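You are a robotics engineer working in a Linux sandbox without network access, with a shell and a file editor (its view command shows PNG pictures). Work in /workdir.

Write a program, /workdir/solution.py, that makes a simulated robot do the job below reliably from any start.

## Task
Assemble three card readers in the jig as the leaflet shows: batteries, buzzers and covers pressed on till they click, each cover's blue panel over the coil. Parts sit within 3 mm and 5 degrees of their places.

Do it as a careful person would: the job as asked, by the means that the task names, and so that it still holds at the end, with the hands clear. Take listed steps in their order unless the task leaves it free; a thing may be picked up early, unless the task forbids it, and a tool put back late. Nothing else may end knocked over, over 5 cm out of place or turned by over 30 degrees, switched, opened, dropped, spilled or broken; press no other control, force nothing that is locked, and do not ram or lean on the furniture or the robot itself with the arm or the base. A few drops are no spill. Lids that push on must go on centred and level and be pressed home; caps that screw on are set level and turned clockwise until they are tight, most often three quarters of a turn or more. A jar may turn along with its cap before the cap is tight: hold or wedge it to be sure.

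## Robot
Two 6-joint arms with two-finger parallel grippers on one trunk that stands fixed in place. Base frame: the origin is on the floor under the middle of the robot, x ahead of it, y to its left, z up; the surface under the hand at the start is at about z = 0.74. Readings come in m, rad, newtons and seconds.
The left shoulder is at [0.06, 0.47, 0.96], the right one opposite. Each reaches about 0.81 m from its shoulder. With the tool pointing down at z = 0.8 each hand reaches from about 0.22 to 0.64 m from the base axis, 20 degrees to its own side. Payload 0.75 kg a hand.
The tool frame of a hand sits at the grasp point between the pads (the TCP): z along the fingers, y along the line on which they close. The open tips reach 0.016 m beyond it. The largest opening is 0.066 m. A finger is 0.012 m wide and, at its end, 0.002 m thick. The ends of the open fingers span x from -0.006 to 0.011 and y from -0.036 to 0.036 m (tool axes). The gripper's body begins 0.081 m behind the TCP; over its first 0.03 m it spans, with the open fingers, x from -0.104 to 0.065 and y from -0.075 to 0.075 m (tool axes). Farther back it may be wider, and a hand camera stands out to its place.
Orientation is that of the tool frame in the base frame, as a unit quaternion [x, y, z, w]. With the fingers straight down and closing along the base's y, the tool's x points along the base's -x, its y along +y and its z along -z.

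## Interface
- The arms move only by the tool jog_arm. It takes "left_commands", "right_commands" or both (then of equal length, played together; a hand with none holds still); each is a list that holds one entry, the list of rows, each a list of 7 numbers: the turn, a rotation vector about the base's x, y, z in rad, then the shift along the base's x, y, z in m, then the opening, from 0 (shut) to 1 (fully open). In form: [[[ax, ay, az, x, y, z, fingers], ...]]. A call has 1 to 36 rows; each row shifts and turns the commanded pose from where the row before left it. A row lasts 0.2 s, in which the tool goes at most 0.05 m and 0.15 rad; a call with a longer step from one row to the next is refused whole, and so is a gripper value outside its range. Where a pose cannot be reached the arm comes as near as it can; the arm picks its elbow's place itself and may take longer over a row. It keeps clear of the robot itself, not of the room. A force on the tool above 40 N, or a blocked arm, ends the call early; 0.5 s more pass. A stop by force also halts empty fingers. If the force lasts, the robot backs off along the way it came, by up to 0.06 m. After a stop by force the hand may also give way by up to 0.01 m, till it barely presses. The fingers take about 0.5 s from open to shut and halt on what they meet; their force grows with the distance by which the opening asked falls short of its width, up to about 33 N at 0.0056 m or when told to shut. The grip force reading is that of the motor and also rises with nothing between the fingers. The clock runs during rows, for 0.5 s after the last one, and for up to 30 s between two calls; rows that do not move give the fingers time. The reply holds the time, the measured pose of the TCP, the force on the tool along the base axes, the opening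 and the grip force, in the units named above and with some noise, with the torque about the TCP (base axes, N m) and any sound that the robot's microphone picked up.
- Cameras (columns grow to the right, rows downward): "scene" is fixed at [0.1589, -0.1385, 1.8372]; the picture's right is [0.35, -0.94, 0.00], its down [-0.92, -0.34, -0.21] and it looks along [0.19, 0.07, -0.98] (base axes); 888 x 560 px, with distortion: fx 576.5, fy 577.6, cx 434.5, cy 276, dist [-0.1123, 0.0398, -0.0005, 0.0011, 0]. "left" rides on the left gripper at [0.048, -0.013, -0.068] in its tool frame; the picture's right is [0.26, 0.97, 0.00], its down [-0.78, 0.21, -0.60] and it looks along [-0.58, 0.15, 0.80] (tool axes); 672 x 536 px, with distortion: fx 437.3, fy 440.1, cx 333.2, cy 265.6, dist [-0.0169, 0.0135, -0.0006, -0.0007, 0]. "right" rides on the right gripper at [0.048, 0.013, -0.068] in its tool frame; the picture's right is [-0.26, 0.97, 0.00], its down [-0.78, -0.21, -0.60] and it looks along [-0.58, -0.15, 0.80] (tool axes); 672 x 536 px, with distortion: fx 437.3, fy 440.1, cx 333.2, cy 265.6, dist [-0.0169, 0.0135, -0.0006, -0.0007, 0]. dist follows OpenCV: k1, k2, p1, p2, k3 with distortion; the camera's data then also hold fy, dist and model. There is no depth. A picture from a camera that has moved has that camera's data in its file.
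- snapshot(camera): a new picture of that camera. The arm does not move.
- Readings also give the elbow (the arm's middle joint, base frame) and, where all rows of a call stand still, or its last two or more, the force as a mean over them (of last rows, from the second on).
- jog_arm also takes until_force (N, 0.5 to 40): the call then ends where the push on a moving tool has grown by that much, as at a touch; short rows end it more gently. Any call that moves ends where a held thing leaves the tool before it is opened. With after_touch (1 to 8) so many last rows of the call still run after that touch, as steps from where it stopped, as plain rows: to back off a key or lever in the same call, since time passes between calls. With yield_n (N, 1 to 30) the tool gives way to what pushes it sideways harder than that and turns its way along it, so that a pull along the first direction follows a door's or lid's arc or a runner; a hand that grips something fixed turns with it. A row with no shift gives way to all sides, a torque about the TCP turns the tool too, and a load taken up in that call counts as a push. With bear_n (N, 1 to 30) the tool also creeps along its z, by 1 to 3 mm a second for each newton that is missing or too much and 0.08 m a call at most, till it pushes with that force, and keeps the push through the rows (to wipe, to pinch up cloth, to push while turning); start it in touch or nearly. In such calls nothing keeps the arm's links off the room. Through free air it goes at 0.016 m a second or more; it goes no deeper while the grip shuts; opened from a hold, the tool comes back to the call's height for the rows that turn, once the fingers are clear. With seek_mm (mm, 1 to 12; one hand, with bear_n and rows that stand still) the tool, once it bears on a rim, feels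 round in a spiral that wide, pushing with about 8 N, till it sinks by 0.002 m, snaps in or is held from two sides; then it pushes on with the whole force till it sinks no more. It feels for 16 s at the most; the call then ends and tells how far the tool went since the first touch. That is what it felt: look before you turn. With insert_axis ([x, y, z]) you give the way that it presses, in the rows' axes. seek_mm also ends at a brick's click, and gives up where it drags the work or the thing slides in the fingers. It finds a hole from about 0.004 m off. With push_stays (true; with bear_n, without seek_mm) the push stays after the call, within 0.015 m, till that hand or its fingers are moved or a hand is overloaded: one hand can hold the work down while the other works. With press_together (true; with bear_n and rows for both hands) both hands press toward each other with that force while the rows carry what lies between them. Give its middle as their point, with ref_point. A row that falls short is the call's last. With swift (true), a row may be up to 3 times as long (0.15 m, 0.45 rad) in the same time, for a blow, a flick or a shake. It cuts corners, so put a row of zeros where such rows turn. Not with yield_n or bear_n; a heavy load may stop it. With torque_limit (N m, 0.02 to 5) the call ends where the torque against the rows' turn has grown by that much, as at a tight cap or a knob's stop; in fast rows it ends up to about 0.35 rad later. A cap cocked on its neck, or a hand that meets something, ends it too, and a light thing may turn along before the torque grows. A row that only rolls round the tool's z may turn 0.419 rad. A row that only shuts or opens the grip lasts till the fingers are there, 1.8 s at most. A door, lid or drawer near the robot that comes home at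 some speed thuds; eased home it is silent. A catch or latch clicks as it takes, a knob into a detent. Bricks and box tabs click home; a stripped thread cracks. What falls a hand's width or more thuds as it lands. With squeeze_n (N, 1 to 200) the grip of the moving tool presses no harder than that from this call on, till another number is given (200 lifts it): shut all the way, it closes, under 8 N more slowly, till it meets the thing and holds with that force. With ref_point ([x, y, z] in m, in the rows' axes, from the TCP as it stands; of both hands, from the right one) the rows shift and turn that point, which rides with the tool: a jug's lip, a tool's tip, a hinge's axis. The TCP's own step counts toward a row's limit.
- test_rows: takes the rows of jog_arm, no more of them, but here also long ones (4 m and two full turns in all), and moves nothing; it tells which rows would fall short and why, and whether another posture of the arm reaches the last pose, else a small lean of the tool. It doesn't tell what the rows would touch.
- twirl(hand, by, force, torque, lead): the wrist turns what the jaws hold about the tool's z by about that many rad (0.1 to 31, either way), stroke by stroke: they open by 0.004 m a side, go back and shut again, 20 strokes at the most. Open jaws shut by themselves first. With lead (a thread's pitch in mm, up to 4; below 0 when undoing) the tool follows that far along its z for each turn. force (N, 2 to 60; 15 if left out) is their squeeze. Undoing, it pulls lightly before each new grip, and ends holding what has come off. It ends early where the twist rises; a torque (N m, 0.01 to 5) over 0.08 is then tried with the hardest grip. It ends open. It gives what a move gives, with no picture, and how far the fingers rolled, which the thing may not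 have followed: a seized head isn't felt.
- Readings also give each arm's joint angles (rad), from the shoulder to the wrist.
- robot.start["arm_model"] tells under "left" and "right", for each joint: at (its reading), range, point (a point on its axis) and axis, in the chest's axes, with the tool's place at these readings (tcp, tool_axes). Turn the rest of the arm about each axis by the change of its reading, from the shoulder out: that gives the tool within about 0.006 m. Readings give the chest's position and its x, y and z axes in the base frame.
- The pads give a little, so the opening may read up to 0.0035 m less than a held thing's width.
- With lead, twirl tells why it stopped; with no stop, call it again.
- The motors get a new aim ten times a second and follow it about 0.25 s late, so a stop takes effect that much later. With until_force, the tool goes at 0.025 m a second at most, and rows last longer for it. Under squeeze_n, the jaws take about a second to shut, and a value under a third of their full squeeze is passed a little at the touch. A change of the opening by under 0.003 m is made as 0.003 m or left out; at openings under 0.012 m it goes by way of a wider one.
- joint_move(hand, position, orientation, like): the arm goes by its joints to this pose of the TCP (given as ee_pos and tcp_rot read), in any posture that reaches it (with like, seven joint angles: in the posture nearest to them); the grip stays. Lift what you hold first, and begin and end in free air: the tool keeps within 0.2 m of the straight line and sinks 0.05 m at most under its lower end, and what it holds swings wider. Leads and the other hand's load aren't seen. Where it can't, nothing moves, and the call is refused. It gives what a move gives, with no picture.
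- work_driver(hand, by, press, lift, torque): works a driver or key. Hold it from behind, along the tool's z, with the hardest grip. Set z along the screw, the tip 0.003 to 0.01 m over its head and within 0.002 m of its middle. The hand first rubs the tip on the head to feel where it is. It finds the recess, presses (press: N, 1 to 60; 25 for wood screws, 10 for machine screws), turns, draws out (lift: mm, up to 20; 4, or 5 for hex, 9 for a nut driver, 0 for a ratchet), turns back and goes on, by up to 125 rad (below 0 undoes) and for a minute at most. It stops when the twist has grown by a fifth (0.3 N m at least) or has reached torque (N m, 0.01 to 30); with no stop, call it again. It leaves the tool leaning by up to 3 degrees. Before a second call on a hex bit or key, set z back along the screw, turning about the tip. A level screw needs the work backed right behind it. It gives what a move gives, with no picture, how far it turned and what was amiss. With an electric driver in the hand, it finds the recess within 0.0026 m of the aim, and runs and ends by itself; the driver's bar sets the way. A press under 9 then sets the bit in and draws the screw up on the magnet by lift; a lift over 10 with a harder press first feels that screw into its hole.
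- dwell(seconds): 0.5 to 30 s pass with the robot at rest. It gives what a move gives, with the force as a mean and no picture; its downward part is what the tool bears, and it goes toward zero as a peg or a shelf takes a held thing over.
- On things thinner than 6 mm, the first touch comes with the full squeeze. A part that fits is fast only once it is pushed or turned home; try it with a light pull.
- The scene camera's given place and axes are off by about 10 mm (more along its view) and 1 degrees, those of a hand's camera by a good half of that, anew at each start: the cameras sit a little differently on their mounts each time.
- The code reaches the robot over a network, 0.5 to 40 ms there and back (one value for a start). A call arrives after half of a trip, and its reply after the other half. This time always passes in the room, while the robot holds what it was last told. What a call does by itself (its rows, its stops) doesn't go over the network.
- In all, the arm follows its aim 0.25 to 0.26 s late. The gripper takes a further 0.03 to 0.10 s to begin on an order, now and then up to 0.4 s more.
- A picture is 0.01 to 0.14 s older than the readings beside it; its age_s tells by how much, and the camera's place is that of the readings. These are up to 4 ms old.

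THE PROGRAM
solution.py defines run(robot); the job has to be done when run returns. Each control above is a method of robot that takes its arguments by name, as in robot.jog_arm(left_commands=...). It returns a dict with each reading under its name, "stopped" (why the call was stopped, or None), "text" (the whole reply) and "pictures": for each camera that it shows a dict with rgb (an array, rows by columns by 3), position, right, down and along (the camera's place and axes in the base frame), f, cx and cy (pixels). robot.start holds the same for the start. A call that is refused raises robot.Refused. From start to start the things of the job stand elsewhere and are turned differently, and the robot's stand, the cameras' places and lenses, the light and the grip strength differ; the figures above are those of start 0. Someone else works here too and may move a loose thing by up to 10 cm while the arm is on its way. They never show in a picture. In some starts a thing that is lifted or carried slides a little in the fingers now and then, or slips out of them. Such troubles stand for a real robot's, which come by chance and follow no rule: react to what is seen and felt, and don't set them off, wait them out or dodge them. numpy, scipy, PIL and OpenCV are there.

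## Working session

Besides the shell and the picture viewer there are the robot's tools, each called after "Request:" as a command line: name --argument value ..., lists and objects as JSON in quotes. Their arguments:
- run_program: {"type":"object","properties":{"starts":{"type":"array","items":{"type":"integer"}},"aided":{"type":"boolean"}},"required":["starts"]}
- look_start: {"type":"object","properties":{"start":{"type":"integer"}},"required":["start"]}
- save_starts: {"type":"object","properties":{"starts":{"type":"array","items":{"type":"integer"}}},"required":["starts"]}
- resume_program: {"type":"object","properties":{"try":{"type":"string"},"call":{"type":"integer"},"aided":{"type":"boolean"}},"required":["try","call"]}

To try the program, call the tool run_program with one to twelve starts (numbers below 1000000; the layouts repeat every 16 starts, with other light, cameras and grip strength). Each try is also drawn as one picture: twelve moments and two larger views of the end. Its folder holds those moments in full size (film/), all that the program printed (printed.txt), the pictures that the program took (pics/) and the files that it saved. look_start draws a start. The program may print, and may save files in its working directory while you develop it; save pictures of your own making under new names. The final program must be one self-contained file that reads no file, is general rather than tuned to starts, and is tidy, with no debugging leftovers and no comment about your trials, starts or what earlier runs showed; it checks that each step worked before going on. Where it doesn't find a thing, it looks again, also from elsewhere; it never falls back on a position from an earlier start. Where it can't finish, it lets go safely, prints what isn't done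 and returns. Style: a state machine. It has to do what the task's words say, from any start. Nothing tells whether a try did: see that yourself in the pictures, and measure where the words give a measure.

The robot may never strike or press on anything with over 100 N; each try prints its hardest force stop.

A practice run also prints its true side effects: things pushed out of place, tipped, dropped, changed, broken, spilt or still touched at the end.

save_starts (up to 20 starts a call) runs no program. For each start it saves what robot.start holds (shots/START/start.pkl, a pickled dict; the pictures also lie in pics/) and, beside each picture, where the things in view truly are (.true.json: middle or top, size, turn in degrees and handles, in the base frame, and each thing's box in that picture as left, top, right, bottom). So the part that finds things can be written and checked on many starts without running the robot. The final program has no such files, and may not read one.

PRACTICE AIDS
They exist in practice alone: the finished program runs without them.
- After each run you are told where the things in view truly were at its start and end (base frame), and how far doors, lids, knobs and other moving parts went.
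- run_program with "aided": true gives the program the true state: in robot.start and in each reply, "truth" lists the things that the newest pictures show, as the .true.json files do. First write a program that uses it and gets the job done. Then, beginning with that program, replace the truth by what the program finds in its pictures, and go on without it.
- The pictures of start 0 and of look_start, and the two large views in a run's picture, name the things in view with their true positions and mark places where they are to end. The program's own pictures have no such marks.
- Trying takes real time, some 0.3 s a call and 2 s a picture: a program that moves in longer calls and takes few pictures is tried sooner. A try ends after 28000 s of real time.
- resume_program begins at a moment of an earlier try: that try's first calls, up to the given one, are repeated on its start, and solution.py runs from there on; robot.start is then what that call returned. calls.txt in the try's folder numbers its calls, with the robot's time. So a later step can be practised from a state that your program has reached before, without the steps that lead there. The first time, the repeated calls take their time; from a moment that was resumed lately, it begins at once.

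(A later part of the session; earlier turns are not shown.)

```bash
cd /workdir; cat src/j_plan.py
```

```text
# ---------------------------------------------------------------- planning

HOVER = 35 * MM
STAGING_COST, DRAGGING_COST = 6.0, 25.0

# Where a part is gripped, in mm: (yaw of the hand, width) pairs, places along it, lowest tip, rolls in degrees.
GRIPS = {
    'chassis': (((90, 54), (270, 54)), (0, -20, 20), 2.0, (0, -5, 5)),
    'board': (((90, 42), (270, 42)), (-3, -7, 2), 0.3, (0,)),
    'battery': (((90, 18), (0, 32)), (0,), 7.0, (0, -10, 10)),
    'buzzer': (((0, 16),), (0,), 7.0, (0,)),
    'cover': (((90, 54), (270, 54)), (0, -20, 20), 6.0, (0, -6, 6, -12, 12)),
}
PRESS_POINTS = {'chassis': (0, 10, 11.9), 'board': (0, -4, 4.4), 'battery': (0, 0, 14), 'buzzer': (0, 0, 14),
                'cover': (0, 0, 21)}


def rim_points(outline, z, spacing):
    """Points round a polygon at a height, all in mm, as metres."""
    runs = [np.linspace(a, b, int(norm(b - a) / spacing) + 2)[:-1] for a, b in zip(outline, np.roll(outline, -1, 0))]
    points = np.vstack(runs)
    return np.c_[points, np.full(len(points), z)] * MM


def finger_points(opening):
    half = np.vstack([rim_points(finger_section(opening / MM, back), 16 - back, 3 + back / 4)
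                      for back in (0, 2, 4, 7, 10, 14, 19, 25, 32, 40, 50, 62)])
    return np.vstack([half, half * [1, -1, 1]])


BODY_POINTS = np.vstack([rim_points(rect(-30, 65, -75, 75), -81, 10), rim_points(rect(-102, -30, -25, 25), -95, 10),
                         rim_points(rect(-111, 65, -25, 25), -117, 12), rim_points(rect(-45, 65, -75, 75), -125, 15),
                         rim_points(circle(0, 0, 55, 12), -200, 40)])
HAND_CORNERS = np.vstack([rim_points(rect(-2, 9, -35, 35), 16, 99), rim_points(rect(-30, 65, -75, 75), -81, 99),
                          rim_points(rect(-102, -60, -25, 25), -95, 99), rim_points(rect(-111, 65, -25, 25), -117, 99)])


def robot_gap(points):
    """How far each point is from the robot's platform and the bases of its arms."""
    x, y, z = np.moveaxis(points, -1, 0)
    return np.minimum(np.maximum(x - 0.18, z - 0.835), np.maximum(np.hypot(x - 0.06, np.abs(y) - 0.47) - 0.13, z - 1))


def hull_points(shape):
    outline = rect(shape.low[0], shape.high[0], shape.low[1], shape.high[1]) / MM
    return np.vstack([rim_points(outline, z / MM, 8) for z in (shape.low[2], shape.high[2])])


def view_cost(tools):
    """Leaning hands and grazing views are both worse."""
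    lean = np.arccos(np.clip(-tools[..., 2, 2], -1, 1))
    slant = np.arccos(np.clip(0.47 * tools[..., 2, 0] - 0.88 * tools[..., 2, 2], -1, 1))
    return (lean / (35 * DEG)) ** 2 + (np.maximum(slant - 45 * DEG, 0) / (18 * DEG)) ** 2


class Grasp:
    """The tool's pose in a part's frame as the fingers close, and once the part has settled between them."""

    def __init__(self, yaw, pitch, roll, width, along, lowest):
        def placed(rotation):
            pose = frame(rotation=rotation)
            tips = carry(pose, finger_points(width))[:, 2].min()
            return frame(np.r_[[0, along] - carry(pose, TIP - 2 * MM * UP)[:2], lowest - tips], rotation)

        self.pose, self.held, self.width = placed(hand_down(yaw, pitch, roll)), placed(hand_down(yaw, pitch)), width
        self.cost = view_cost(self.held) + (roll / (5 * DEG)) ** 2 + (along / 0.016) ** 2 + 0.3 * (width < 0.02)


def grasps_of(kind):
    sides, places, lowest, rolls = GRIPS[kind]
    return [Grasp(yaw * DEG, pitch * DEG, roll * DEG, width * MM, along * MM, lowest * MM)
            for yaw, width in sides for pitch in range(-40, 51, 5) for roll in rolls for along in places]


def tilts_of(kind):
    """Level and slightly tilted poses in which a part can be let go in its seat, each with its cost."""
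    tilts = [(0.0, np.eye(4))]
    for turn in np.array([[2, 0, 0], [4, 0, 0], [0, 3, 0], [0, 6, 0]]) * DEG:
        lift = np.abs(turn) @ SHAPES[kind].high[[1, 0, 2]]
        if lift < 2.3 * MM:
            tilts += [(1.5 + 0.8 * (lift / MM) ** 2, frame(lift * UP, spin(way * turn))) for way in (1, -1)]
    return sorted(tilts, key=lambda tilt: tilt[0])


def lookouts_of(arm):
    """Poses high over the near half of the bench."""
    poses = [frame([x, y * arm.side, z], hand_down(yaw * DEG, pitch * DEG))
             for x in (0.22, 0.29, 0.36, 0.43) for y in np.arange(0.06, 0.6, 0.1)
             for z, pitch in ((1.0, -24), (0.95, -12), (0.95, 0), (0.95, 12)) for yaw in (-60, 0, 60)]
    return [pose for pose in poses if arm.reaches(pose, -0.1) and carry(pose, BODY_POINTS)[:, 0].max() < 0.55]


class Move:
    """Takes a part to a seat or, with none, to a spot on the bench; with no grasp, by dragging it."""

    def __init__(self, cost, arm, part, grasp=None, turn=None, seat=None, spot=None):
        self.cost, self.arm, self.part, self.grasp, self.turn = cost, arm, part, grasp, turn
        self.seat, self.spot, self.lie = seat, spot, None

    @property
    def tool(self):
        return self.part.pose @ self.turn @ self.grasp.pose


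class Planner:
    def __init__(self, world):
        self.world = world
        self.grasps = {kind: grasps_of(kind) for kind in GRIPS}
        self.turns = {kind: np.array([frame(rotation=rot_z(2 * np.pi * k / count)) for k in range(count)])
                      for kind, count in SYMMETRY.items()}
        self.tilts = {kind: tilts_of(kind) for kind in GRIPS}
        self.fingers, self.setbacks = {}, []
        self.lookouts = [(arm, pose) for arm in world.arms for pose in lookouts_of(arm)]

    def gap(self, points, skip=()):
        """The least distance of some points from the known things, up to 2 cm."""
        gap, low, high = 0.02, points.min(0), points.max(0)
        for thing in self.world.things:
            if thing not in skip and not isinstance(thing.parent, Arm):
                pose = thing.pose
                middle = carry(pose, thing.shape.middle)
                margin = 0.006 + min(thing.doubt, 0.03) if thing.kind == 'leaflet' else 0
                if norm(middle - np.clip(middle, low, high)) < thing.shape.radius + 0.02 + margin:
                    gap = min(gap, thing.shape.distance(carry(inv(pose), points), 0.02 + margin) - margin)
        return gap

    def finger_gap(self, tool, opening, skip=()):
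        key = round(opening / MM)
        if key not in self.fingers:
            self.fingers[key] = finger_points(key * MM)
        return self.gap(carry(tool, self.fingers[key]), skip)

    def body_gap(self, tool, skip=()):
        points = carry(tool, BODY_POINTS)
        return min(self.gap(points, skip), points[:, 2].min() - TABLE_Z)

    def opening(self, tool, width, skip):
        """The widest useful opening at which the hand fits round a part on the bench, or None."""
        if self.body_gap(tool, skip) > 6 * MM:
            for spare in (12, 8, 5):
                opening = min(width + spare * MM, WIDEST)
                if self.finger_gap(tool, opening, skip) > 1.5 * MM:
                    return opening
        return None

    def fits_seat(self, tool, width, skip, margin=0.4 * MM):
        return self.body_gap(tool, skip) > 3.6 * MM + margin and all(
            self.finger_gap(tool, width + spare, skip) > margin for spare in (0, 4 * MM))

    def release_opening(self, arm, width):
        """How far the fingers can open from the part that they hold."""
        openings = [min(width + spare * MM, WIDEST) for spare in (12, 8, 6)]
        return next((opening for opening in openings if self.finger_gap(arm.pose, opening) > MM), width + 4 * MM)

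    def strain(self, arm, tools):
        """How near the arm is to its limits, or to where it had trouble, at these poses; infinite where it cannot work."""
        joints, above = arm.solve(tools), tools.copy()
        above[..., 2, 3] += HOVER
        room = robot_gap(HAND_CORNERS @ tools[..., :3, :3].swapaxes(-1, -2) + tools[..., None, :3, 3]).min(-1)
        excess = [3 * (joints[..., 1] - 1.1), 0.9 - joints[..., 2], joints[..., 2] - 2.35, 0.6 - joints[..., 4],
                  joints[..., 4] - 1.9, np.abs(joints[..., 5]) - 2.6, 20 * (0.035 - room)]
        strain = ((np.maximum(excess, 0) / 0.25) ** 2).sum(0)
        for pose in [pose for hand, pose in self.setbacks if hand is arm]:
            turned = 3 - (tools[..., :3, :3] * pose[:3, :3]).sum((-1, -2))
            strain = strain + 1.5 * np.exp(-(norm(tools[..., :2, 3] - pose[:2, 3]) / 0.04) ** 2 - turned / 0.07)
        return np.where(arm.reaches(tools) & arm.reaches(above) & (room > 0.012), strain, np.inf)

    def options(self, arm, kind, pose, held, fits):
        """For each grasp the cost and the best of the part's like turns, with the part at this pose."""
        grasps, turns = self.grasps[kind], self.turns[kind]
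        tools = pose @ turns[:, None] @ np.array([grasp.held if held else grasp.pose for grasp in grasps])
        strains = self.strain(arm, tools)
        costs, best = np.full(len(grasps), np.inf), np.zeros(len(grasps), int)
        for g in np.flatnonzero(np.isfinite(strains).any(0)):
            for t in np.argsort(strains[:, g]):
                if np.isfinite(strains[t, g]) and fits(tools[t, g], grasps[g].width):
                    costs[g], best[g] = strains[t, g], t
                    break
        return costs, best

    def spots(self, part):
        """Poses for a part on the bench as [place, yaw], how cramped each is, and where each small part is in the way."""
        world = self.world
        free = world.bare.astype(np.uint8)
        movable = [thing for thing in world.things if thing.loose and thing.kind in ('battery', 'buzzer')] + [part]
        for thing in sorted(world.things, key=lambda thing: thing not in movable):
            covered = fill_shape(np.zeros_like(free), thing.shape, thing.pose,
                                 lambda points: (points[:, :2] - AREA_LOW) / MAP_CELL)
            if thing not in movable:
                free[covered > 0] = 0
            elif thing.pose[2, 3] < TABLE_Z + 2 * MM:
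                free[cv2.dilate(covered, np.ones((5, 5), np.uint8)) > 0] = 1
        room = cv2.distanceTransform(np.pad(free, 1), cv2.DIST_L2, 5)[1:-1, 1:-1] * MAP_CELL
        half = part.shape.high[:2]
        places = world.cells[::2, ::2][room[::2, ::2] > half[0] + 0.01]
        poses = np.array([frame([0, 0, TABLE_Z], rot_z(yaw)) for yaw in np.arange(24) * 15 * DEG])
        poses = np.repeat(poses[None], len(places), 0)
        poses[..., :2, 3] = places[:, None]
        outline = rim_points(rect(*np.outer(half / MM, [-1, 1]).ravel()), 0, 12)
        points = poses[..., None, :2, 3] + outline[:, :2] @ poses[..., :2, :2].swapaxes(-1, -2)
        cells = np.clip(np.round((points - AREA_LOW) / MAP_CELL).astype(int), 0, np.array(room.shape[::-1]) - 1)
        room, blocked = room[cells[..., 1], cells[..., 0]].min(-1), {}
        for thing in movable:
            if thing is not part:
                local = ((thing.middle[:2] - poses[..., :2, 3])[..., None, :] @ poses[..., :2, :2])[..., 0, :]
                gap = norm(np.maximum(np.abs(local) - half, 0)) - norm(thing.shape.high[:2])
                blocked[thing] = gap < 0.008
                room = np.where(blocked[thing], room, np.minimum(room, gap + 0.006))
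        return poses, np.where(room > 0.011, (np.maximum(0.028 - room, 0) / 0.012) ** 2, np.inf), blocked

    def via_spots(self, kind, poses, usable, ends):
        """The cheapest grasp between each spot and one end of a journey: its cost, arm and number."""
        grasps, count = self.grasps[kind], SYMMETRY[kind]
        best = np.full(usable.shape + (3,), np.inf)
        for a, (arm, costs) in enumerate(zip(self.world.arms, ends)):
            near = usable & (norm(poses[..., :3, 3] - arm.kinematics.shoulder) < 0.8)
            leans = {}
            for g in np.argsort(costs)[:np.isfinite(costs).sum()]:
                leans.setdefault(tuple(np.round(grasps[g].held[:3, :3].ravel(), 3)), g)
            for g in leans.values():
                cost = np.full(usable.shape, np.inf)
                cost[near] = costs[g] + self.strain(arm, poses[near] @ grasps[g].held)
                cost = np.tile(cost.reshape(len(cost), count, -1).min(1), count)
                better = cost < best[..., 0]
                best[better] = np.c_[cost[better], np.tile([a, g], (better.sum(), 1))]
        return best

    def picks(self, part):
        return [self.options(arm, part.kind, part.pose, False, lambda tool, width: self.opening(tool, width, [part]))
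                for arm in self.world.arms]

    def drops(self, seat, parts):
        """For each arm and each grasp the cost of putting a part into a seat."""
        own = np.array([grasp.cost for grasp in self.grasps[seat.kind]])
        costs = np.full((len(self.world.arms), len(own)), np.inf)
        for cost, tilt in self.tilts[seat.kind]:
            if costs.min() > 2 * cost:
                costs = np.minimum(costs, [cost + own + self.options(
                    arm, seat.kind, seat.pose @ tilt, True, lambda *hand: self.fits_seat(*hand, parts))[0]
                    for arm in self.world.arms])
        return costs

    def next_move(self, parts, seats):
        """The cheapest way to bring one of these parts to one of these seats, or nearer to it."""
        kind, arms = parts[0].kind, self.world.arms
        grasps, turns = self.grasps[kind], self.turns[kind]
        picks = {part: self.picks(part) for part in parts}
        drops = {seat: self.drops(seat, parts) for seat in seats}
        moves = []
        for part in parts:
            for seat in seats:
                for arm, (costs, best), drop in zip(arms, picks[part], drops[seat]):
                    g = np.argmin(costs + drop)
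                    moves.append(Move(costs[g] + drop[g] + 2 * part.failures, arm, part, grasps[g], turns[best[g]], seat))
        if min(move.cost for move in moves) > STAGING_COST:
            for part in parts:
                moves += self.to_bench(part, picks[part], np.min(list(drops.values()), 0))
        if min(move.cost for move in moves) == np.inf:
            for part in parts:
                moves += self.to_bench(part, picks[part], liking=self.liking_for_the_middle)
        if min(move.cost for move in moves) > DRAGGING_COST:
            for part in parts:
                if np.min([costs for costs, _ in picks[part]]) > STAGING_COST:
                    moves += self.drags(part)
        move = min(moves, key=lambda move: move.cost)
        return move if np.isfinite(move.cost) else None

    def liking_for_the_middle(self, part, places):
        distances = norm(places - [0.33, 0])
        return np.where(distances < norm(part.middle[:2] - [0.33, 0]) - 0.05, 10 * distances, np.inf)

    def to_bench(self, part, picks, drops=None, liking=None):
        """A move to a spot from which one of `drops` follows, or to one that is liked; a list of one move or none.

        If a small part lies on the best spot, the move is the one that puts that part aside."""
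        kind, arms, grasps = part.kind, self.world.arms, self.grasps[part.kind]
        poses, total, blocked = self.spots(part)
        total += sum(blocked.values()) * (1e3 if liking else STAGING_COST) + STAGING_COST + 2 * part.failures
        if liking:
            total += liking(part, poses[..., :2, 3])
        if not (total < 1e3).any():
            return []
        own = np.array([grasp.cost for grasp in grasps])
        legs = [self.via_spots(kind, poses, total < 1e3, [costs + 0.6 * own for costs, _ in picks])]
        if drops is not None:
            legs.append(self.via_spots(kind, poses, np.isfinite(legs[0][..., 0]), drops))
        total += sum(leg[..., 0] for leg in legs)
        for index in zip(*np.unravel_index(np.argsort(total, axis=None)[:600], total.shape)):
            if total[index] > 1e3:
                break
            spot, blockers = poses[index], [thing for thing, mask in blocked.items() if mask[index]]
            hands = [leg[index][1:].astype(int) for leg in legs]
            if any(self.best_tool(arms[a], kind, spot, grasps[g].held,
                                  lambda tool: self.opening(tool, grasps[g].width, [part] + blockers)) is None
                   for a, g in hands):
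                continue
            if not blockers:
                a, g = hands[0]
                return [Move(total[index], arms[a], part, grasps[g], self.turns[kind][picks[a][1][g]], spot=spot)]
            moves = self.to_bench(blockers[0], self.picks(blockers[0]), liking=lambda thing, places: np.where(
                norm(places - spot[:2, 3]) > 0.13, 8 * norm(places - thing.middle[:2]), np.inf))
            for move in moves:
                move.cost = total[index]
            return moves
        return []

    def drags(self, part):
        """A move that drags a part over the bench to where it is easier to grip; a list of one move or none."""
        poses, total, blocked = self.spots(part)
        shifts = (poses[..., :3, 3] - part.pose[:3, 3]) * [1, 1, 0]
        usable = (poses[..., :3, 0] @ part.pose[:3, 0] > np.cos(8 * DEG)) & (np.abs(norm(shifts) - 0.065) < 0.035)
        own = np.array([grasp.cost for grasp in self.grasps[part.kind]])
        total += self.via_spots(part.kind, poses, usable, [own, own])[..., 0] + 20 * norm(shifts)
        total[~usable | (sum(blocked.values()) > 0)] = np.inf
        hull, tools = carry(part.pose, hull_points(part.shape)), [self.press_tool(arm, part)[0] for arm in self.world.arms]
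        for index in zip(*np.unravel_index(np.argsort(total, axis=None)[:np.isfinite(total).sum()], total.shape)):
            way = np.linspace(0, shifts[index], 5)[1:]
            if self.gap(np.vstack(hull + way[:, None]), [part]) < min(5 * MM, self.gap(hull, [part])):
                continue
            for arm, tool in zip(self.world.arms, tools):
                if tool is not None and all(np.isfinite(self.strain(arm, shifted(tool, shift)))
                                            and self.body_gap(shifted(tool, shift)) > 6 * MM for shift in way):
                    return [Move(DRAGGING_COST + total[index], arm, part, spot=poses[index])]
        return []

    def best_tool(self, arm, kind, pose, hold, fits):
        """The tool's best pose, among a part's like turns, for the part at a pose with the tool at `hold` in it."""
        tools = pose @ self.turns[kind] @ hold
        strains = self.strain(arm, tools) + 0.02 * norm(arm.solve(tools) - arm.joints)
        return next((tools[k] for k in np.argsort(strains) if np.isfinite(strains[k]) and fits(tools[k])), None)

    def seat_tool(self, arm, seat, hold, width, skip=()):
        """The tool's pose that brings a part to its seat, a little tilted if need be."""
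        best, least = None, np.inf
        for cost, tilt in self.tilts[seat.kind]:
            tool = None if cost > least else self.best_tool(arm, seat.kind, seat.pose @ tilt, hold,
                                                            lambda tool: self.fits_seat(tool, width, skip, -0.4 * MM))
            if tool is not None and cost + self.strain(arm, tool) < least:
                best, least = tool, cost + self.strain(arm, tool)
        return best

    def spot_for(self, arm, width):
        """A spot on the bench where an arm can put down what it holds."""
        part = arm.held
        poses, costs, blocked = self.spots(part)
        tools = poses @ inv(part.value)
        costs += self.strain(arm, tools) + 5 * norm(poses[..., :2, 3] - part.middle[:2]) + 1e3 * sum(blocked.values())
        for index in zip(*np.unravel_index(np.argsort(costs, axis=None)[:600], costs.shape)):
            if costs[index] < 1e3 and self.opening(tools[index], width, [part]):
                return poses[index]
        return None

    def press_tool(self, arm, part):
        """The tool's pose with the shut fingertips on a part, leaning along the arm, and the point that touches."""
        top = carry(part.pose, np.array(PRESS_POINTS[part.kind]) * MM)
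        way, tips = top - arm.kinematics.shoulder, rim_points(rect(-1.5, 8.5, -1.6, 1.6), 16, 1)
        options = []
        for pitch in np.arange(0, 61, 5) * DEG:
            for twist in np.arange(-150, 151, 30) * DEG:
                rotation = hand_down(np.arctan2(way[1], way[0]), pitch) @ rot_z(twist)
                heights = tips @ rotation[2]
                point = tips[heights < heights.min() + 0.3 * MM].mean(0)
                tool = frame(top - rotation @ point, rotation)
                cost = 2 * self.strain(arm, tool) + (pitch / (25 * DEG)) ** 2 + 0.3 * abs(twist - arm.joints[5])
                options.append((cost, tool, point))
        for cost, tool, point in sorted(options, key=lambda option: option[0]):
            if np.isfinite(cost) and self.body_gap(tool) > 8 * MM and self.finger_gap(tool, 0, [part]) > 2 * MM:
                return tool, point
        return None, None

    def lookout(self):
        """An arm and a pose, not used before, from which much shows of what is least known of the bench."""
        world, windows = self.world, {}
        rays = np.dstack([*np.meshgrid(np.arange(-20, 21) / 25, np.arange(-16, 17) / 25), np.ones((33, 41))])
        for arm in world.arms:
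            owners = first_hits([(fingers_shape(WIDEST), inv(arm.camera.value))], rays.reshape(-1, 3))[3]
            window = (owners.reshape(33, 41) < 0) & (np.abs(rays) < [0.75, 0.59, 2]).all(-1)
            windows[arm] = cv2.erode(window.astype(np.uint8), np.ones((3, 3), np.uint8))
        weights = (world.unseen * world.within(*world.bench()))[::4, ::4]
        points = np.dstack([world.cells[::4, ::4], np.full(weights.shape, TABLE_Z)])

        def gain(arm, pose):
            camera = pose @ arm.camera.value
            seen = carry(inv(camera), points)
            cells = np.clip(np.round(25 * seen[..., :2] / np.maximum(seen[..., 2:], 0.01)) + [20, 16], 0, [40, 32])
            shown = windows[arm][cells[..., 1].astype(int), cells[..., 0].astype(int)]
            return (weights * shown * world.clarity(camera[:3, 3], 4)).sum() * (0.6 if arm.parked else 1)

        return self.lookouts.pop(int(np.argmax([gain(*lookout) for lookout in self.lookouts])))

    def route(self, arm, goal):
        """Joint angles through which an arm reaches a pose, well clear of everything."""
        load = carry(arm.held.value, hull_points(arm.held.shape)) if arm.held else np.zeros((0, 3))
        hand = np.vstack([BODY_POINTS, finger_points(max(arm.width, arm.grip * WIDEST))[::3], load])

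        def clearance(joints):
            points = carry(arm.tool(joints), hand)
            return min(self.gap(points), points[:, 2].min() - TABLE_Z - 0.02, robot_gap(points).min() - 0.005)

        def drawn_in(pose, height, back):
            inward = unit(np.r_[arm.kinematics.shoulder[:2] - pose[:2, 3], 0])
            return shifted(pose, back * inward + max(height - pose[2, 3], 0) * UP)

        start, end = arm.pose, arm.solve(goal)
        needed, routes = min(0.016, clearance(arm.joints), clearance(end)) - 0.002, []
        for rise, back in ((None, 0), (0, 0), (0.025, 0), (0.05, 0.02), (0.07, 0.08), (0.1, 0.16)):
            height = min(max(start[2, 3], goal[2, 3]), 0.85) + (rise or 0)
            vias = [] if rise is None else [drawn_in(pose, height, back) for pose in (start, goal)]
            knots = [arm.joints] + [np.clip(arm.solve(via), JOINT_LOW, JOINT_HIGH) for via in vias] + [end]
            path = np.vstack([np.linspace(a, b, int(np.abs(b - a).max() / 0.06) + 3) for a, b in zip(knots, knots[1:])])
            routes.append((min(map(clearance, path)), knots[1:]))
            if routes[-1][0] >= needed:
                break
        return max(routes, key=lambda route: route[0])[1]
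```

```bash
cd /workdir; cat src/k_job.py; cat dev/rec.py; cat pl; cat dev/rp.py; cat dev/sub.py
```

```text
# ----------------------------------------------------------------- the job

ORDER = ('chassis', 'board', 'battery', 'buzzer', 'cover')
CLICKING = ('battery', 'buzzer', 'cover')
SEAT_PLACES = {'board': (0, 22, 12.2), 'battery': (-12.5, -30.1, 8.9), 'buzzer': (12.5, -32.05, 8.9),
               'cover': (0, 0, 8.9)}
RIMS = {'chassis': 6 * MM, 'board': 5.8 * MM, 'battery': 5 * MM, 'buzzer': 5.2 * MM, 'cover': 9.1 * MM}
MOST_TROUBLES = 25


class Seat:
    """The place of one part: a nest of the jig, or a place in that nest's chassis."""

    def __init__(self, world, kind, nest, chassis=None):
        self.world, self.kind, self.nest, self.chassis = world, kind, nest, chassis
        place = SEAT_PLACES[kind] if chassis else ((nest - 1) * NEST_PITCH, 0, PAD_TOP)
        self.place, self.part, self.done = frame(np.array(place) * MM), None, False
        self.presses, self.misses = 0, 0

    def __str__(self):
        return f'the {self.kind} of reader {self.nest + 1}'

    @property
    def base(self):
        return self.chassis.part if self.chassis else self.world.jig

    @property
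    def pose(self):
        return self.base.pose @ self.place

    def like(self, pose):
        """Of the poses at which a part sits here, the one nearest to this pose."""
        yaw = yaw_of(inv(self.pose) @ pose)
        return self.pose @ frame(rotation=rot_z(yaw - wrap(yaw, 2 * np.pi / SYMMETRY[self.kind])))

    def offset(self, pose):
        """How far a part at this pose is from its place: sideways, in height, in tilt and in turn."""
        six = six_of(inv(self.like(pose)) @ pose)
        return norm(six[:2]), six[2], norm(six[3:5]), abs(six[5]) * (self.kind != 'buzzer')


class Job:
    """The state machine. Each state is a method that returns the next one."""

    def __init__(self, robot):
        self.robot, self.world = robot, World(robot)
        self.planner = Planner(self.world)
        nests = [Seat(self.world, 'chassis', nest) for nest in range(3)]
        self.seats = nests + [Seat(self.world, kind, nest.nest, nest) for kind in ORDER[1:] for nest in nests]
        self.move, self.troubles = None, 0

    def run(self):
        state = self.survey
        while state:
            try:
                state = state()
            except Trouble as trouble:
                print(f'{state.__name__}: {trouble}')
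                self.troubles += 1
                state = self.recover if self.troubles < MOST_TROUBLES + 3 else self.report

    # Getting about

    def go(self, arm, goal):
        if not arm.in_step:
            arm.sync()
        arm.parked = False
        arm.follow(self.planner.route(arm, goal), rest=2)

    def park(self, arm):
        if not arm.parked:
            self.go(arm, frame([0.28, 0.47 * arm.side, 0.97], hand_down()))
            arm.parked = True

    def travel(self, arm, goal):
        for other in self.world.arms:
            if other is not arm:
                self.park(other)
        self.go(arm, goal)

    def rise(self, arm, height=HOVER):
        arm.line(shifted(arm.pose, height * UP), rest=2)

    def look_round(self):
        arm, pose = self.planner.lookout()
        arm.grip = 1.0
        self.travel(arm, pose)
        self.world.look(arm).review().discover()

    def look_holding(self, place):
        """Checks the held part and the things round a place."""
        arm = self.move.arm
        if arm.width < self.move.grasp.width - 6 * MM:
            raise Trouble(f'the {arm.held.kind} left the fingers')
        sight = self.world.look(arm)
        if not sight.check_hold():
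            raise Trouble(f'the {arm.held.kind} has turned in the fingers')
        return sight.review(place[:3, 3], 0.08)

    def let_go(self, pose, spread, parent=None):
        arm = self.move.arm
        arm.open(self.planner.release_opening(arm, self.move.grasp.width))
        arm.held.put(pose, spread, parent)
        arm.held = None
        self.rise(arm)

    def touch(self, arm, part):
        """Sets the shut fingertips on top of a part. Returns the point of the tool that touches."""
        tool, point = self.planner.press_tool(arm, part)
        if tool is None:
            raise Trouble(f'no room to press on the {part.kind}')
        arm.grip = 0.0
        self.travel(arm, shifted(tool, 20 * MM * UP))
        arm.open(0)
        arm.line_up(tool, point, MM, 5 * MM)
        arm.lower(shifted(tool, -5 * MM * UP), point, 2 * MM, 5 * MM)
        return point

    # States

    def survey(self):
        world = self.world
        for arm in world.arms:
            Sight(world, arm, self.robot.start['pictures'][arm.name]).review().discover()
        for number in range(12):
            if number < 4 or not world.jig or any(world.count(kind) < 3 for kind in ORDER):
                self.look_round()
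        return self.choose

    def choose(self):
        waiting = [seat for seat in self.seats if not seat.done]
        if not waiting or self.troubles >= MOST_TROUBLES:
            return self.finish
        kind = waiting[0].kind
        parts = self.world.loose(kind)
        if not parts or not self.world.jig:
            return self.search
        astray = [part for part in parts if part.pose[2, 3] > TABLE_Z + FOAM_HEIGHT + 4 * MM]
        self.move = self.planner.next_move(astray or parts, [seat for seat in waiting if seat.kind == kind])
        if self.move is None:
            self.look_round()
            raise Trouble(f'no way to bring a {kind} to its place')
        if self.move.grasp is None:
            return self.drag
        return self.preview if self.move.seat and kind in ('chassis', 'cover') else self.approach

    def search(self):
        kind = next(seat.kind for seat in self.seats if not seat.done)
        for _ in range(6):
            self.look_round()
            if self.world.jig and self.world.loose(kind):
                return self.choose
        self.troubles += 3
        raise Trouble(f'no {kind if self.world.jig else "jig"} in sight')

    def drag(self):
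        arm, part = self.move.arm, self.move.part
        arm.grip, expected = 1.0, part.middle
        self.troubles += 1
        self.travel(arm, shifted(self.planner.press_tool(arm, part)[0], HOVER * UP))
        if part not in self.world.look(arm).review(expected, 0.1).seen:
            return self.choose
        point = self.touch(arm, part)
        start, shift = arm.pose, (self.move.spot[:3, 3] - part.pose[:3, 3]) * [1, 1, 0]
        for share in np.linspace(0, 1, 6):
            arm.lean(arm.solve(shifted(start, share * shift)), point, 3)
        self.world.forget(part)
        self.rise(arm)
        arm.open(WIDEST)
        self.world.look(arm).discover(expected, 0.15)
        return self.choose

    def preview(self):
        """A large part in the hand hides its seat, so the empty hand looks there first."""
        arm, part, grasp, seat = self.move.arm, self.move.part, self.move.grasp, self.move.seat
        tool = self.planner.seat_tool(arm, seat, grasp.held, grasp.width, [part])
        arm.grip = 1.0
        self.travel(arm, shifted(tool, HOVER * UP))
        self.world.look(arm).review(seat.pose[:3, 3], 0.08)
        return self.approach if part in self.world.things else self.choose

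    def approach(self):
        arm, part, grasp = self.move.arm, self.move.part, self.move.grasp
        arm.grip = min(1.0, (grasp.width + 12 * MM) / WIDEST)
        self.travel(arm, shifted(self.move.tool, HOVER * UP))
        expected = part.middle
        sight = self.world.look(arm).review(expected, 0.1)
        if part not in sight.seen and part in self.world.things:
            self.world.forget(part)
        sight.discover(expected, 0.13)
        if part not in sight.seen:
            self.troubles += 0.5
            return self.choose
        opening = self.planner.opening(self.move.tool, grasp.width, [part])
        if opening is None or not arm.reaches(self.move.tool, 0.05):
            self.troubles += 0.25
            return self.choose
        arm.open(opening)
        return self.grip

    def grip(self):
        arm, part, grasp = self.move.arm, self.move.part, self.move.grasp
        top = part.shape.high[2] - carry(grasp.pose, finger_points(grasp.width))[:, 2].min()
        part.failures += 1
        arm.line_up(shifted(self.move.tool, top * UP), TIP, 2 * MM, 6 * MM)
        if not self.world.look(arm).measure(part, NUDGED):
            raise Trouble(f'the {part.kind} is not under the hand')
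        arm.line_up(shifted(self.move.tool, top * UP), TIP, MM)
        if arm.lower(self.move.tool, TIP, 4 * MM, top / 2) > 2.5 * MM:
            raise Trouble(f'the fingers do not get down beside the {part.kind}')
        arm.open(0)
        if not -4.5 * MM < arm.width - grasp.width < 2 * MM:
            raise Trouble(f'the fingers did not close on the {part.kind}')
        hold = frame((inv(arm.pose) @ part.pose)[:3, 3] * [1, 0, 1], inv(self.move.turn @ grasp.held)[:3, :3])
        part.put(arm.pose @ hold, between_fingers(hold, GRIPPED), arm)
        part.failures -= 1
        arm.held, arm.hold_picture = part, None
        self.rise(arm)
        self.look_holding(part.pose)
        return self.bring

    def bring(self):
        move = self.move
        arm, hold, width = move.arm, inv(move.part.value), move.grasp.width
        if move.seat:
            tool = self.planner.seat_tool(arm, move.seat, hold, width)
        else:
            tool = self.planner.best_tool(arm, move.part.kind, move.spot, hold,
                                          lambda tool: self.planner.opening(tool, width, [move.part]))
        if tool is None or self.troubles >= MOST_TROUBLES:
            return self.put_aside
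        move.lie = move.seat and inv(move.seat.pose) @ tool @ move.part.value
        self.travel(arm, shifted(tool, HOVER * UP))
        return self.insert if move.seat else self.set_down

    def put_aside(self):
        move = self.move
        move.part.failures += 1
        self.troubles += 0.5
        move.seat, move.spot = None, self.planner.spot_for(move.arm, move.grasp.width)
        if move.spot is None:
            raise Trouble(f'no room for the {move.part.kind} on the bench')
        self.travel(move.arm, shifted(move.spot @ inv(move.part.value), HOVER * UP))
        return self.set_down

    def set_down(self):
        arm, part, spot = self.move.arm, self.move.part, self.move.spot
        self.look_holding(spot).discover(spot[:3, 3], 0.13)
        tool = self.planner.best_tool(arm, part.kind, spot, inv(part.value),
                                      lambda tool: self.planner.opening(tool, self.move.grasp.width, [part]))
        if tool is None or self.planner.gap(carry(spot, hull_points(part.shape))) < 2 * MM:
            return self.put_aside
        point = part.value[:3, 3]
        arm.line_up(tool, point, 2 * MM, 5 * MM)
        if arm.lower(shifted(tool, -2 * MM * UP), point, 2 * MM) > 9 * MM:
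            self.world.bare[norm(self.world.cells - spot[:2, 3]) < part.shape.radius] = False
            self.rise(arm)
            return self.put_aside
        lying = frame([*part.pose[:2, 3], TABLE_Z], rot_z(yaw_of(part.pose)))
        self.let_go(lying, spread_of((3, 3, 0.3), (0.2, 0.2, 4)))
        self.world.look(arm).review(lying[:3, 3], 0.1)
        return self.choose

    def insert(self):
        arm, part, seat = self.move.arm, self.move.part, self.move.seat
        rim, arm.clicked, lie = RIMS[part.kind], False, self.move.lie

        def goal(height):
            return shifted(seat.pose @ lie @ inv(part.value), height * UP)

        for _ in range(2):
            for tolerance, lead in ((1.5 * MM, 6.5 * MM), (0.6 * MM, 4 * MM)):
                self.look_holding(seat.pose)
                if not arm.reaches(goal(0), 0.015) or not self.planner.fits_seat(goal(0), self.move.grasp.width, (), -MM):
                    self.troubles += 0.25
                    return self.bring
                arm.line_up(goal(rim), part.value[:3, 3], tolerance, lead)
            if arm.lower(goal(-1.5 * MM), part.value[:3, 3], 2 * MM, rim + 1.5 * MM) < rim - 0.5 * MM:
                break
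            self.look_holding(seat.pose)
            if seat.offset(part.pose)[1] - lie[2, 3] < rim - 2 * MM:
                break
            seat.misses += 1
            if seat.misses % 2:
                self.rise(arm, 12 * MM)
        seat.part, seat.presses = part, 0
        self.let_go(seat.like(part.pose), spread_of(1.5, 2.5), seat.base)
        self.world.belief.loosen(seat.base, spread_of((0.3, 0.3, 0.1), (0.1, 0.1, 0.3)) * (seat.chassis is not None))
        return self.inspect

    def inspect(self):
        arm, seat = self.move.arm, self.move.seat
        part = seat.part
        for attempt in range(3):
            sight = self.world.look(arm)
            sight.measure(seat.base)
            if sight.measure(part, spread_of(5, 10)):
                break
            self.go(arm, shifted(arm.pose @ frame([-0.015, 0.02 * (-1) ** attempt, 0]), 0.02 * UP))
        else:
            seat.part = None
            self.world.forget(part)
            raise Trouble(f'{seat} does not show in its place')
        sight.review(seat.pose[:3, 3], 0.08)
        side, height, tilt, turn = seat.offset(part.pose)
        near = side < 2.5 * MM and turn < 4.5 * DEG
        down = near and height < 1.8 * MM and tilt < 4 * DEG
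        if down and (part.kind not in CLICKING or arm.clicked or seat.presses >= 2):
            seat.done = True
            return self.choose
        if near and seat.presses < 2:
            return self.press
        seat.part = None
        part.put(part.pose, spread_of(1, 2))
        raise Trouble(f'{seat} does not sit in its place')

    def press(self):
        arm, seat = self.move.arm, self.move.seat
        part, arm.clicked = seat.part, False
        seat.presses += 1
        point = self.touch(arm, part)
        joints = arm.joints
        home = (seat.pose @ frame(np.array(PRESS_POINTS[part.kind]) * MM))[2, 3]
        for force in (7, 12, 16, 20, 24) if part.kind in CLICKING else (6,):
            arm.lean(joints, point, force)
            if arm.clicked or arm.load > 33 or carry(arm.pose, point)[2] > home + 3.5 * MM:
                break
        self.rise(arm)
        if arm.clicked:
            part.put(seat.like(part.pose), spread_of(0.5, 0.5), seat.base)
            seat.done = True
            return self.choose
        self.world.belief.loosen(part, spread_of(1.5, 2.5))
        arm.open(WIDEST)
        return self.inspect

    def recover(self):
        """Gets the hand into free air, finds out what it holds and takes up the work from there."""
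        for arm in self.world.arms:
            if not arm.parked:
                self.planner.setbacks.append((arm, arm.pose))
            if not arm.parked and arm.pose[2, 3] < TABLE_Z + 0.09:
                if not arm.held:
                    arm.open(max(arm.width + 4 * MM, arm.grip * WIDEST))
                arm.in_step = False
                arm.jog([np.r_[0, 0, 0, 0.012 * UP]] * 4)
            if not arm.in_step:
                arm.sync()
        if self.move is None:
            return self.choose
        arm, seat = self.move.arm, self.move.seat
        if arm.held and arm.width > self.move.grasp.width - 6 * MM:
            return self.put_aside
        if arm.held:
            self.world.forget(arm.held)
            arm.held = None
        arm.open(WIDEST)
        if seat and seat.part and not seat.done:
            return self.inspect
        self.world.look(arm).review().discover()
        return self.choose

    def finish(self):
        for arm in self.world.arms:
            self.park(arm)
        return self.report

    def report(self):
        missing = [str(seat) for seat in self.seats if not seat.done]
        print('Not done: ' + ', '.join(missing) if missing else 'All three card readers are assembled.')


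def run(robot):
    Job(robot).run()


# ======== dev recorder (not part of the final file)
import pickle, io, time, traceback, builtins
_G=globals()
_LOG=io.StringIO()
def print(*a,**k): builtins.print(*a,file=_LOG)
np.set_printoptions(precision=1,suppress=True,linewidth=220,floatmode='fixed')
def mmdeg(e): return np.asarray(e)*([1e3]*3+[1/DEG]*3)
class _P(pickle.Pickler):
    def persistent_id(s,o):
        if isinstance(o,type) and _G.get(o.__name__) is o and o.__name__ not in ('Rotation',): return ('cls',o.__name__)
        if isinstance(o,Shape):
            for k,v in SHAPES.items():
                if v is o: return ('shape',k)
        if isinstance(o,Rec): return ('robot',0)
        if isinstance(o,Planner): return ('planner',0)
        if isinstance(o,np.ndarray) and o.ndim==3 and o.shape[2]==2 and o.size>20000: return ('cells',0)
        if isinstance(o,tuple) and len(o)==2 and isinstance(o[0],np.ndarray) and o[0].dtype==bool: return ('planner',0)
        if isinstance(o,np.ndarray) and o.ndim==2 and o.size>20000 and o.dtype==float: return ('unseen',0)
def _dump(o):
    b=io.BytesIO(); _P(b).dump(o); return b.getvalue()
class Rec:
    def __init__(s,r): s._r=r; s.start=r.start; s._log=[]; s._n=0; s._t=0; s._job=None; s._truth=None; s._state=''
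    def __getattr__(s,name):
        f=getattr(s._r,name)
        if name=='Refused' or not callable(f): return f
        def call(**k):
            dump=_dump(s._job) if name=='snapshot' else None
            rep=f(**k); s._n+=1; s._t=rep.get('t',s._t); s._truth=rep.get('truth',s._truth)
            r={a:b for a,b in rep.items() if a not in('pictures','arm_model')}
            r['pictures']={c:{a:b for a,b in p.items() if a!='rgb'} for c,p in (rep.get('pictures') or {}).items()}
            s._log.append(dict(n=s._n,kind=name,args=k,reply=r,dump=dump,state=s._state))
            odd=[l for l in rep['text'].splitlines() if not l.startswith(('t:','left_','right_','chest','truth','taken')) and 'joints allow' not in l and not l.startswith('stops so far')]
            if odd or rep.get('stopped'): print('    #%d'%s._n,rep.get('stopped'),odd)
            return rep
        return call
_R=[None]
def _wrap(cls,name,after=None,before=None):
    f=getattr(cls,name)
    def g(self,*a,**k):
        c=before(self,*a,**k) if before else None
        r=f(self,*a,**k)
        if after: after(self,r,c,*a,**k)
        return r
    g.__name__=name; setattr(cls,name,g)
def _nm(t): return '%s(%.0f,%.0f)'%(t.kind[:4],*(t.pose[:2,3]*1e3))
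def _st(name):
    def b(self):
        R=_R[0]; R._state=name; m=self.move; x=''
        if name=='approach': x='%s %s pitch %.0f -> %s cost %.1f'%(m.arm.name,_nm(m.part),np.degrees(np.arcsin(-m.grasp.held[2,0])),('nest %d'%m.seat.nest) if m.seat else 'spot %s'%(m.spot[:2,3]*1e3),m.cost)
        if name!='choose': print('[#%d %.0fs cpu%.0f] %s %s'%(R._n,R._t,time.process_time(),name.upper(),x),flush=True)
    _wrap(Job,name,before=b)
for _n in STATES_DEV:
    if hasattr(Job,_n): _st(_n)
_wrap(Arm,'lower',before=lambda s,*a,**k:_R[0]._n,after=lambda s,r,c,g,p,*a,**k:print('    lower %d h%.1f'%(_R[0]._n-c,r*1e3),mmdeg(s.error(g,p))))
_wrap(Arm,'line',after=lambda s,r,c,*a,**k:print('    line',mmdeg(s.error(a[-1],TIP))))
def _lean(s,r,c,j,p,f):
    seat=_R[0]._job.move.seat
    if not seat: return print('    drag',carry(s.pose,p)*1e3,np.array(_R[0]._log[-1]['reply'][s.name+'_force']))
    print('    lean %d'%f,(carry(inv(seat.pose)@s.pose,p)*1e3-PRESS_POINTS[seat.kind]),np.array(_R[0]._log[-1]['reply'][s.name+'_force']))
_wrap(Arm,'lean',after=_lean)
_wrap(Seat,'offset',after=lambda s,r,c,p:print('    offset',mmdeg(six_of(inv(s.like(p))@p))))
_wrap(Arm,'open',after=lambda s,r,c,w:print('    open %.1f -> %.1f'%(w*1e3,s.width*1e3)) if w==0 or abs(w-s.width)>0.001 else None)
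def _acc(s,r,c,t,fit):
    s.__dict__.setdefault('_notes',[]).append('%s q%.2f s%.0f'%(t.kind[:4],fit.quality,fit.surprise))
    if isinstance(t.parent,Arm): print('    held #%d q%.2f n%d s%.0f'%(_R[0]._n,fit.quality,fit.count,fit.surprise),mmdeg(six_of(inv(c)@t.value)))
_wrap(Sight,'accept',before=lambda s,t,f:t.value.copy(),after=_acc)
_wrap(Sight,'measure',after=lambda s,r,c,t,*a,**k:None if r else print('    unseen #%d'%_R[0]._n,_nm(t)))
_wrap(Sight,'review',after=lambda s,r,c,*a,**k:print('    look #%d %s:'%(_R[0]._n,s.arm.name[0]),', '.join(s.__dict__.get('_notes',[]))))
_wrap(Sight,'examine',before=lambda s,*a:len(s.world.things),after=lambda s,r,c,*a:print('    new',_nm(s.world.things[c]),s._notes[-1]) if len(s.world.things)>c else None)
_wrap(World,'forget',before=lambda s,t:print('    forget',_nm(t)))
def run(robot):
    R=_R[0]=Rec(robot)
    try:
        R._job=Job(R); R._job.run()
    except BaseException:
        print(traceback.format_exc())
    print('END t=%.0f calls=%d cpu=%.0f'%(R._t,R._n,time.process_time()))
    text=_LOG.getvalue(); open('log.txt','w').write(text)
    builtins.print('\n'.join([l[:110] for l in text.splitlines() if l[0] not in ' ['][-8:]))
    pickle.dump(dict(log=R._log,start={k:v for k,v in robot.start.items()},end=_dump(R._job)),open('log.pkl','wb'))
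#!/bin/bash
# pl RUN : printed log without noise
f=$(ls -d /workdir/runs/$1)/log.txt; [ -f $f ] || f=$(dirname $f)/printed.txt
sed -E "s/,? ?'stops so far[^']*'//" $f | grep -v -E '^    #[0-9]+ None \[\]' | sed -E 's/ +/ /g; s/\[ /[/g; s/ cpu[0-9]+//'
exec(open('/workdir/dev/tools.py').read())
import io
_G=globals()
def mmdeg(e): return np.asarray(e)*([1e3]*3+[1/DEG]*3)
_CELLS=np.dstack(np.meshgrid(*(np.arange(a,b,MAP_CELL) for a,b in zip(AREA_LOW,AREA_HIGH))))
class _U(pickle.Unpickler):
    def persistent_load(s,p):
        k,v=p
        return {'cls':lambda:_G[v],'shape':lambda:SHAPES[v],'robot':lambda:None,'planner':lambda:None,'cells':lambda:_CELLS,'unseen':lambda:np.ones(_CELLS.shape[:2])}[k]()
class Run:
    def __init__(s,name):
        s.dir=glob.glob(f'/workdir/runs/{name}')[0]; d=pickle.load(open(s.dir+'/log.pkl','rb')); s.log=d['log']; s.start=d['start']; s.end=d['end']
        s.by={e['n']:e for e in s.log}; s.snaps=[e['n'] for e in s.log if e['kind']=='snapshot']
        s.files=sorted([f for f in glob.glob(s.dir+'/pics/*.png') if int(os.path.basename(f).split('_')[0])>0],key=lambda f:int(os.path.basename(f).split('_')[0]))[-len(s.snaps):]
    def job(s,n):
        j=_U(io.BytesIO(s.by[n]['dump'] if n else s.end)).load(); return j
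    def pic(s,n):
        e=s.by[n]; h=e['args']['camera']; p=dict(e['reply']['pictures'][h]); p['rgb']=cv2.imread(s.files[s.snaps.index(n)])[:,:,::-1].copy(); return h,p
    def sight(s,n):
        j=s.job(n); h,p=s.pic(n); w=j.world; arm=w.arms[h=='right']; S=Sight(w,arm,p); S.job=j; return S
def overlay(S,things=None,f=1,poses=None,crop=None,flip=False):
    items=[]
    for k,th in enumerate(things or S.world.things):
        if S.shows(th):
            P=S.in_camera(th.pose) if poses is None else poses[k]
            o=Outline(S.view,[(th.shape,P)]+S.scene(th),0); px=S.view.pixels(carry(P,o.points))
            if len(px)==0: continue
            fo,no,w=o.match(S.view,P,3); ok=(np.abs(((fo-px)*no).sum(1))<1.2)&(w>0.1)
            items+=[(px[ok],(0,255,0)),(px[~ok],(0,0,255))]
    return draw(S.view,items,f,crop,flip)
def truth_at(R,n):
    for k in range(n,0,-1):
        t=R.by[k]['reply'].get('truth')
        if t: return t
    return R.start.get('truth',[])
def errs(j,T):
    out=[]
    for th in j.world.things:
        tt=[t for t in T if KIND.get(t['name'])==th.kind]
        if not tt or isinstance(th.parent,Arm): continue
        d=[norm(np.array(t['centre'][:2])-th.pose[:2,3]) for t in tt]; t=tt[np.argmin(d)]
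        if min(d)>0.03: continue
        sd=np.sqrt(np.diag(th.belief.doubt(th.links(frame(th.pose[:3,3])))))
        out.append('%s %+.0f,%+.0f,%+.1f (%.1f,%.1f)'%(th.kind[:4],*(th.pose[:2,3]-t['centre'][:2])*1e3,(th.pose[2,3]-t['foot_top_z'][0])*1e3,sd[0]*1e3,sd[1]*1e3))
    return out
def readq(r,h):
    K=KS[h]; joints=np.array(r[f'{h}_joint angles'])[JOINT_SLOTS]*JOINT_SIGNS[h]; told=toolpose(r,h); w=np.repeat([6.0,0.5],3)
    J=K.jacobian(joints)*w[:,None]; e=pose_error(K.tool(joints),told)*w
    return joints+np.linalg.solve(J.T@J+np.eye(6),J.T@e)
def motions(R):
    cmd={}; last={}; out=[]
    for e in R.log:
        a=e['args']
        if e['kind']=='joint_move':
            h=a['hand']; cmd[h]=frame(a['position'],Rotation.from_quat(a['orientation']).as_matrix()); last[h]=(KS[h].solve(cmd[h]),readq(e['reply'],h))
        elif e['kind']=='jog_arm':
            h='left' if 'left_commands' in a else 'right'; rows=np.array(a[h+'_commands'][0]); path=[]
            if h not in cmd: continue
            for r in rows: cmd[h]=frame(cmd[h][:3,3]+r[3:6],spin(r[:3])@cmd[h][:3,:3]); path.append(KS[h].solve(cmd[h]))
            q=readq(e['reply'],h); out.append(dict(n=e['n'],h=h,state=e['state'],rows=len(rows),path=np.array(path),aim=path[-1],q=q,aim0=last[h][0],q0=last[h][1],t=e['reply']['t'],grip=rows[-1,6])); last[h]=(path[-1],q)
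    return out
def sub(f,a,b):
    f='/workdir/'+f; s=open(f).read(); assert a in s,(f,a); open(f,'w').write(s.replace(a,b,1))
def between(f,a,b,new):
    """replace from the start of a up to the start of b"""
    f='/workdir/'+f; s=open(f).read(); i=s.index(a); j=s.index(b,i+1) if b else len(s); open(f,'w').write(s[:i]+new+s[j:])
```

```bash
cd /workdir; ./pl 015_start12 | grep -n -B6 -A14 'stopped' | head -150; ls runs/015_start12 runs/015_start12/film; cat runs/015_start12/printed.txt | tail -20
```

```text
495- line [0.3 -0.4 0.7 0.0 -0.2 0.0]
496-[#717 816s] PREVIEW 
497- unseen #719 batt(438,-160)
498- unseen #719 buzz(437,-185)
499- look #719 r: jig q0.81 s1, cove q0.97 s1, boar q0.91 s2
500-[#719 826s] APPROACH right cove(621,-480) pitch 0 -> nest 2 cost 0.0
501: #720 stopped in row 32 (right hand): the force on the tool passed its limit at 47 N (the readings are from after the stop); the commanded pose is now the measured one ['stopped in row 32 (right hand): the force on the tool passed its limit at 47 N (the readings are from after the stop); the commanded pose is now the measured one']
502:approach: the right arm was stopped: stopped in row 32 (right hand): the force on the tool passed its limit at 47 N (the readings are from after the stop); the commanded pose is now the measured one
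503-[#720 834s] RECOVER 
504- look #723 r: cove q0.96 s1
505-[#723 835s] PREVIEW 
506- look #725 r: jig q0.73 s1, chas q0.73 s1, boar q0.78 s1, batt q1.00 s0, buzz q0.84 s0
507-[#725 843s] APPROACH right cove(342,-440) pitch -5 -> nest 2 cost 0.0
508- look #727 r: cove q1.00 s1
509-[#727 846s] GRIP 
510- lower 6 h-0.4 [0.1 0.2 0.4 -0.2 0.8 -0.1]
511- lower 2 h-0.1 [-0.1 0.2 0.1 -0.3 0.7 -0.1]
512- lower 7 h0.2 [-1.8 -0.2 -0.2 -0.3 0.5 -0.2]
513- open 0.0 -> 52.7
514- line [-1.7 0.4 -2.0 0.0 0.2 -0.0]
515- held #747 q0.96 n546 s0 [-0.0 0.4 -0.1 -0.5 -0.0 -0.2]
516- look #747 r: cove q0.96 s0
--
539- #778 None ['heard: snap']
540- lean 16 [1.8 0.1 -0.1] [7.2 4.1 19.9]
541- line [1.1 0.7 -1.5 -0.1 -0.1 0.1]
542-[#779 892s] PREVIEW 
543- look #781 r: jig q0.80 s1, chas q0.54 s1, boar q0.91 s2, batt q0.82 s5, buzz q0.85 s0
544-[#781 900s] APPROACH right cove(620,-480) pitch -10 -> nest 0 cost 3.9
545: #783 stopped in row 5 (right hand): the force on the tool passed its limit at 40 N (the readings are from after the stop); the commanded pose is now the measured one ['stopped in row 5 (right hand): the force on the tool passed its limit at 40 N (the readings are from after the stop); the commanded pose is now the measured one']
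546:approach: the right arm was stopped: stopped in row 5 (right hand): the force on the tool passed its limit at 40 N (the readings are from after the stop); the commanded pose is now the measured one
547-[#783 910s] RECOVER 
548- look #786 r: cove q1.00 s0
549-[#786 912s] PREVIEW 
550- look #788 r: jig q0.80 s0, chas q0.55 s0, boar q0.91 s1, batt q0.92 s2, buzz q0.84 s0
551-[#788 922s] APPROACH right cove(620,-480) pitch -10 -> nest 0 cost 4.3
552: #790 stopped in row 5 (right hand): the force on the tool passed its limit at 41 N (the readings are from after the stop); the commanded pose is now the measured one ['stopped in row 5 (right hand): the force on the tool passed its limit at 41 N (the readings are from after the stop); the commanded pose is now the measured one']
553:approach: the right arm was stopped: stopped in row 5 (right hand): the force on the tool passed its limit at 41 N (the readings are from after the stop); the commanded pose is now the measured one
554-[#790 932s] RECOVER 
555- look #793 r: cove q0.99 s0
556-[#793 934s] PREVIEW 
557- look #795 r: jig q0.78 s0, chas q0.56 s0, boar q0.92 s1, batt q0.89 s1, buzz q0.86 s0
558-[#795 944s] APPROACH right cove(620,-480) pitch -10 -> nest 0 cost 4.8
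559: #797 stopped in row 5 (right hand): the force on the tool passed its limit at 40 N (the readings are from after the stop); the commanded pose is now the measured one ['stopped in row 5 (right hand): the force on the tool passed its limit at 40 N (the readings are from after the stop); the commanded pose is now the measured one']
560:approach: the right arm was stopped: stopped in row 5 (right hand): the force on the tool passed its limit at 40 N (the readings are from after the stop); the commanded pose is now the measured one
561-[#797 954s] RECOVER 
562- look #800 r: cove q1.00 s0
563-[#800 956s] PREVIEW 
564- look #802 r: jig q0.74 s0, chas q0.75 s0, cove q0.99 s0, boar q0.83 s2, batt q1.00 s6, buzz q0.85 s1
565-[#802 963s] APPROACH right cove(620,-480) pitch 10 -> nest 0 cost 5.2
566- look #805 r: cove q1.00 s0
567-[#805 974s] GRIP 
568- lower 5 h-0.5 [-0.3 -0.4 0.5 -0.0 -0.3 -0.3]
569- lower 1 h-0.5 [-0.6 -0.5 0.5 0.0 -0.3 -0.3]
570- lower 8 h-0.8 [-5.6 0.7 0.8 0.0 0.2 -0.3]
571- open 0.0 -> 52.7
572- line [0.5 -0.1 -0.5 0.0 0.1 0.1]
573- held #824 q0.97 n691 s0 [0.0 -0.3 0.2 0.1 0.1 -0.4]
574- look #824 r: cove q0.97 s0
runs/015_start12:
calls.txt
film
film.png
log.pkl
log.txt
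pics
printed.txt
solution.py

runs/015_start12/film:
00_0s.png
01_42s.png
02_73s.png
03_112s.png
04_162s.png
05_232s.png
06_365s.png
07_502s.png
08_655s.png
09_765s.png
10_900s.png
11_1045s.png
approach: the right arm was stopped: stopped in row 32 (right hand): the force on the tool passed its limit at
approach: the right arm was stopped: stopped in row 5 (right hand): the force on the tool passed its limit at 
approach: the right arm was stopped: stopped in row 5 (right hand): the force on the tool passed its limit at 
approach: the right arm was stopped: stopped in row 5 (right hand): the force on the tool passed its limit at 
All three card readers are assembled.
END t=1045 calls=869 cpu=133
```

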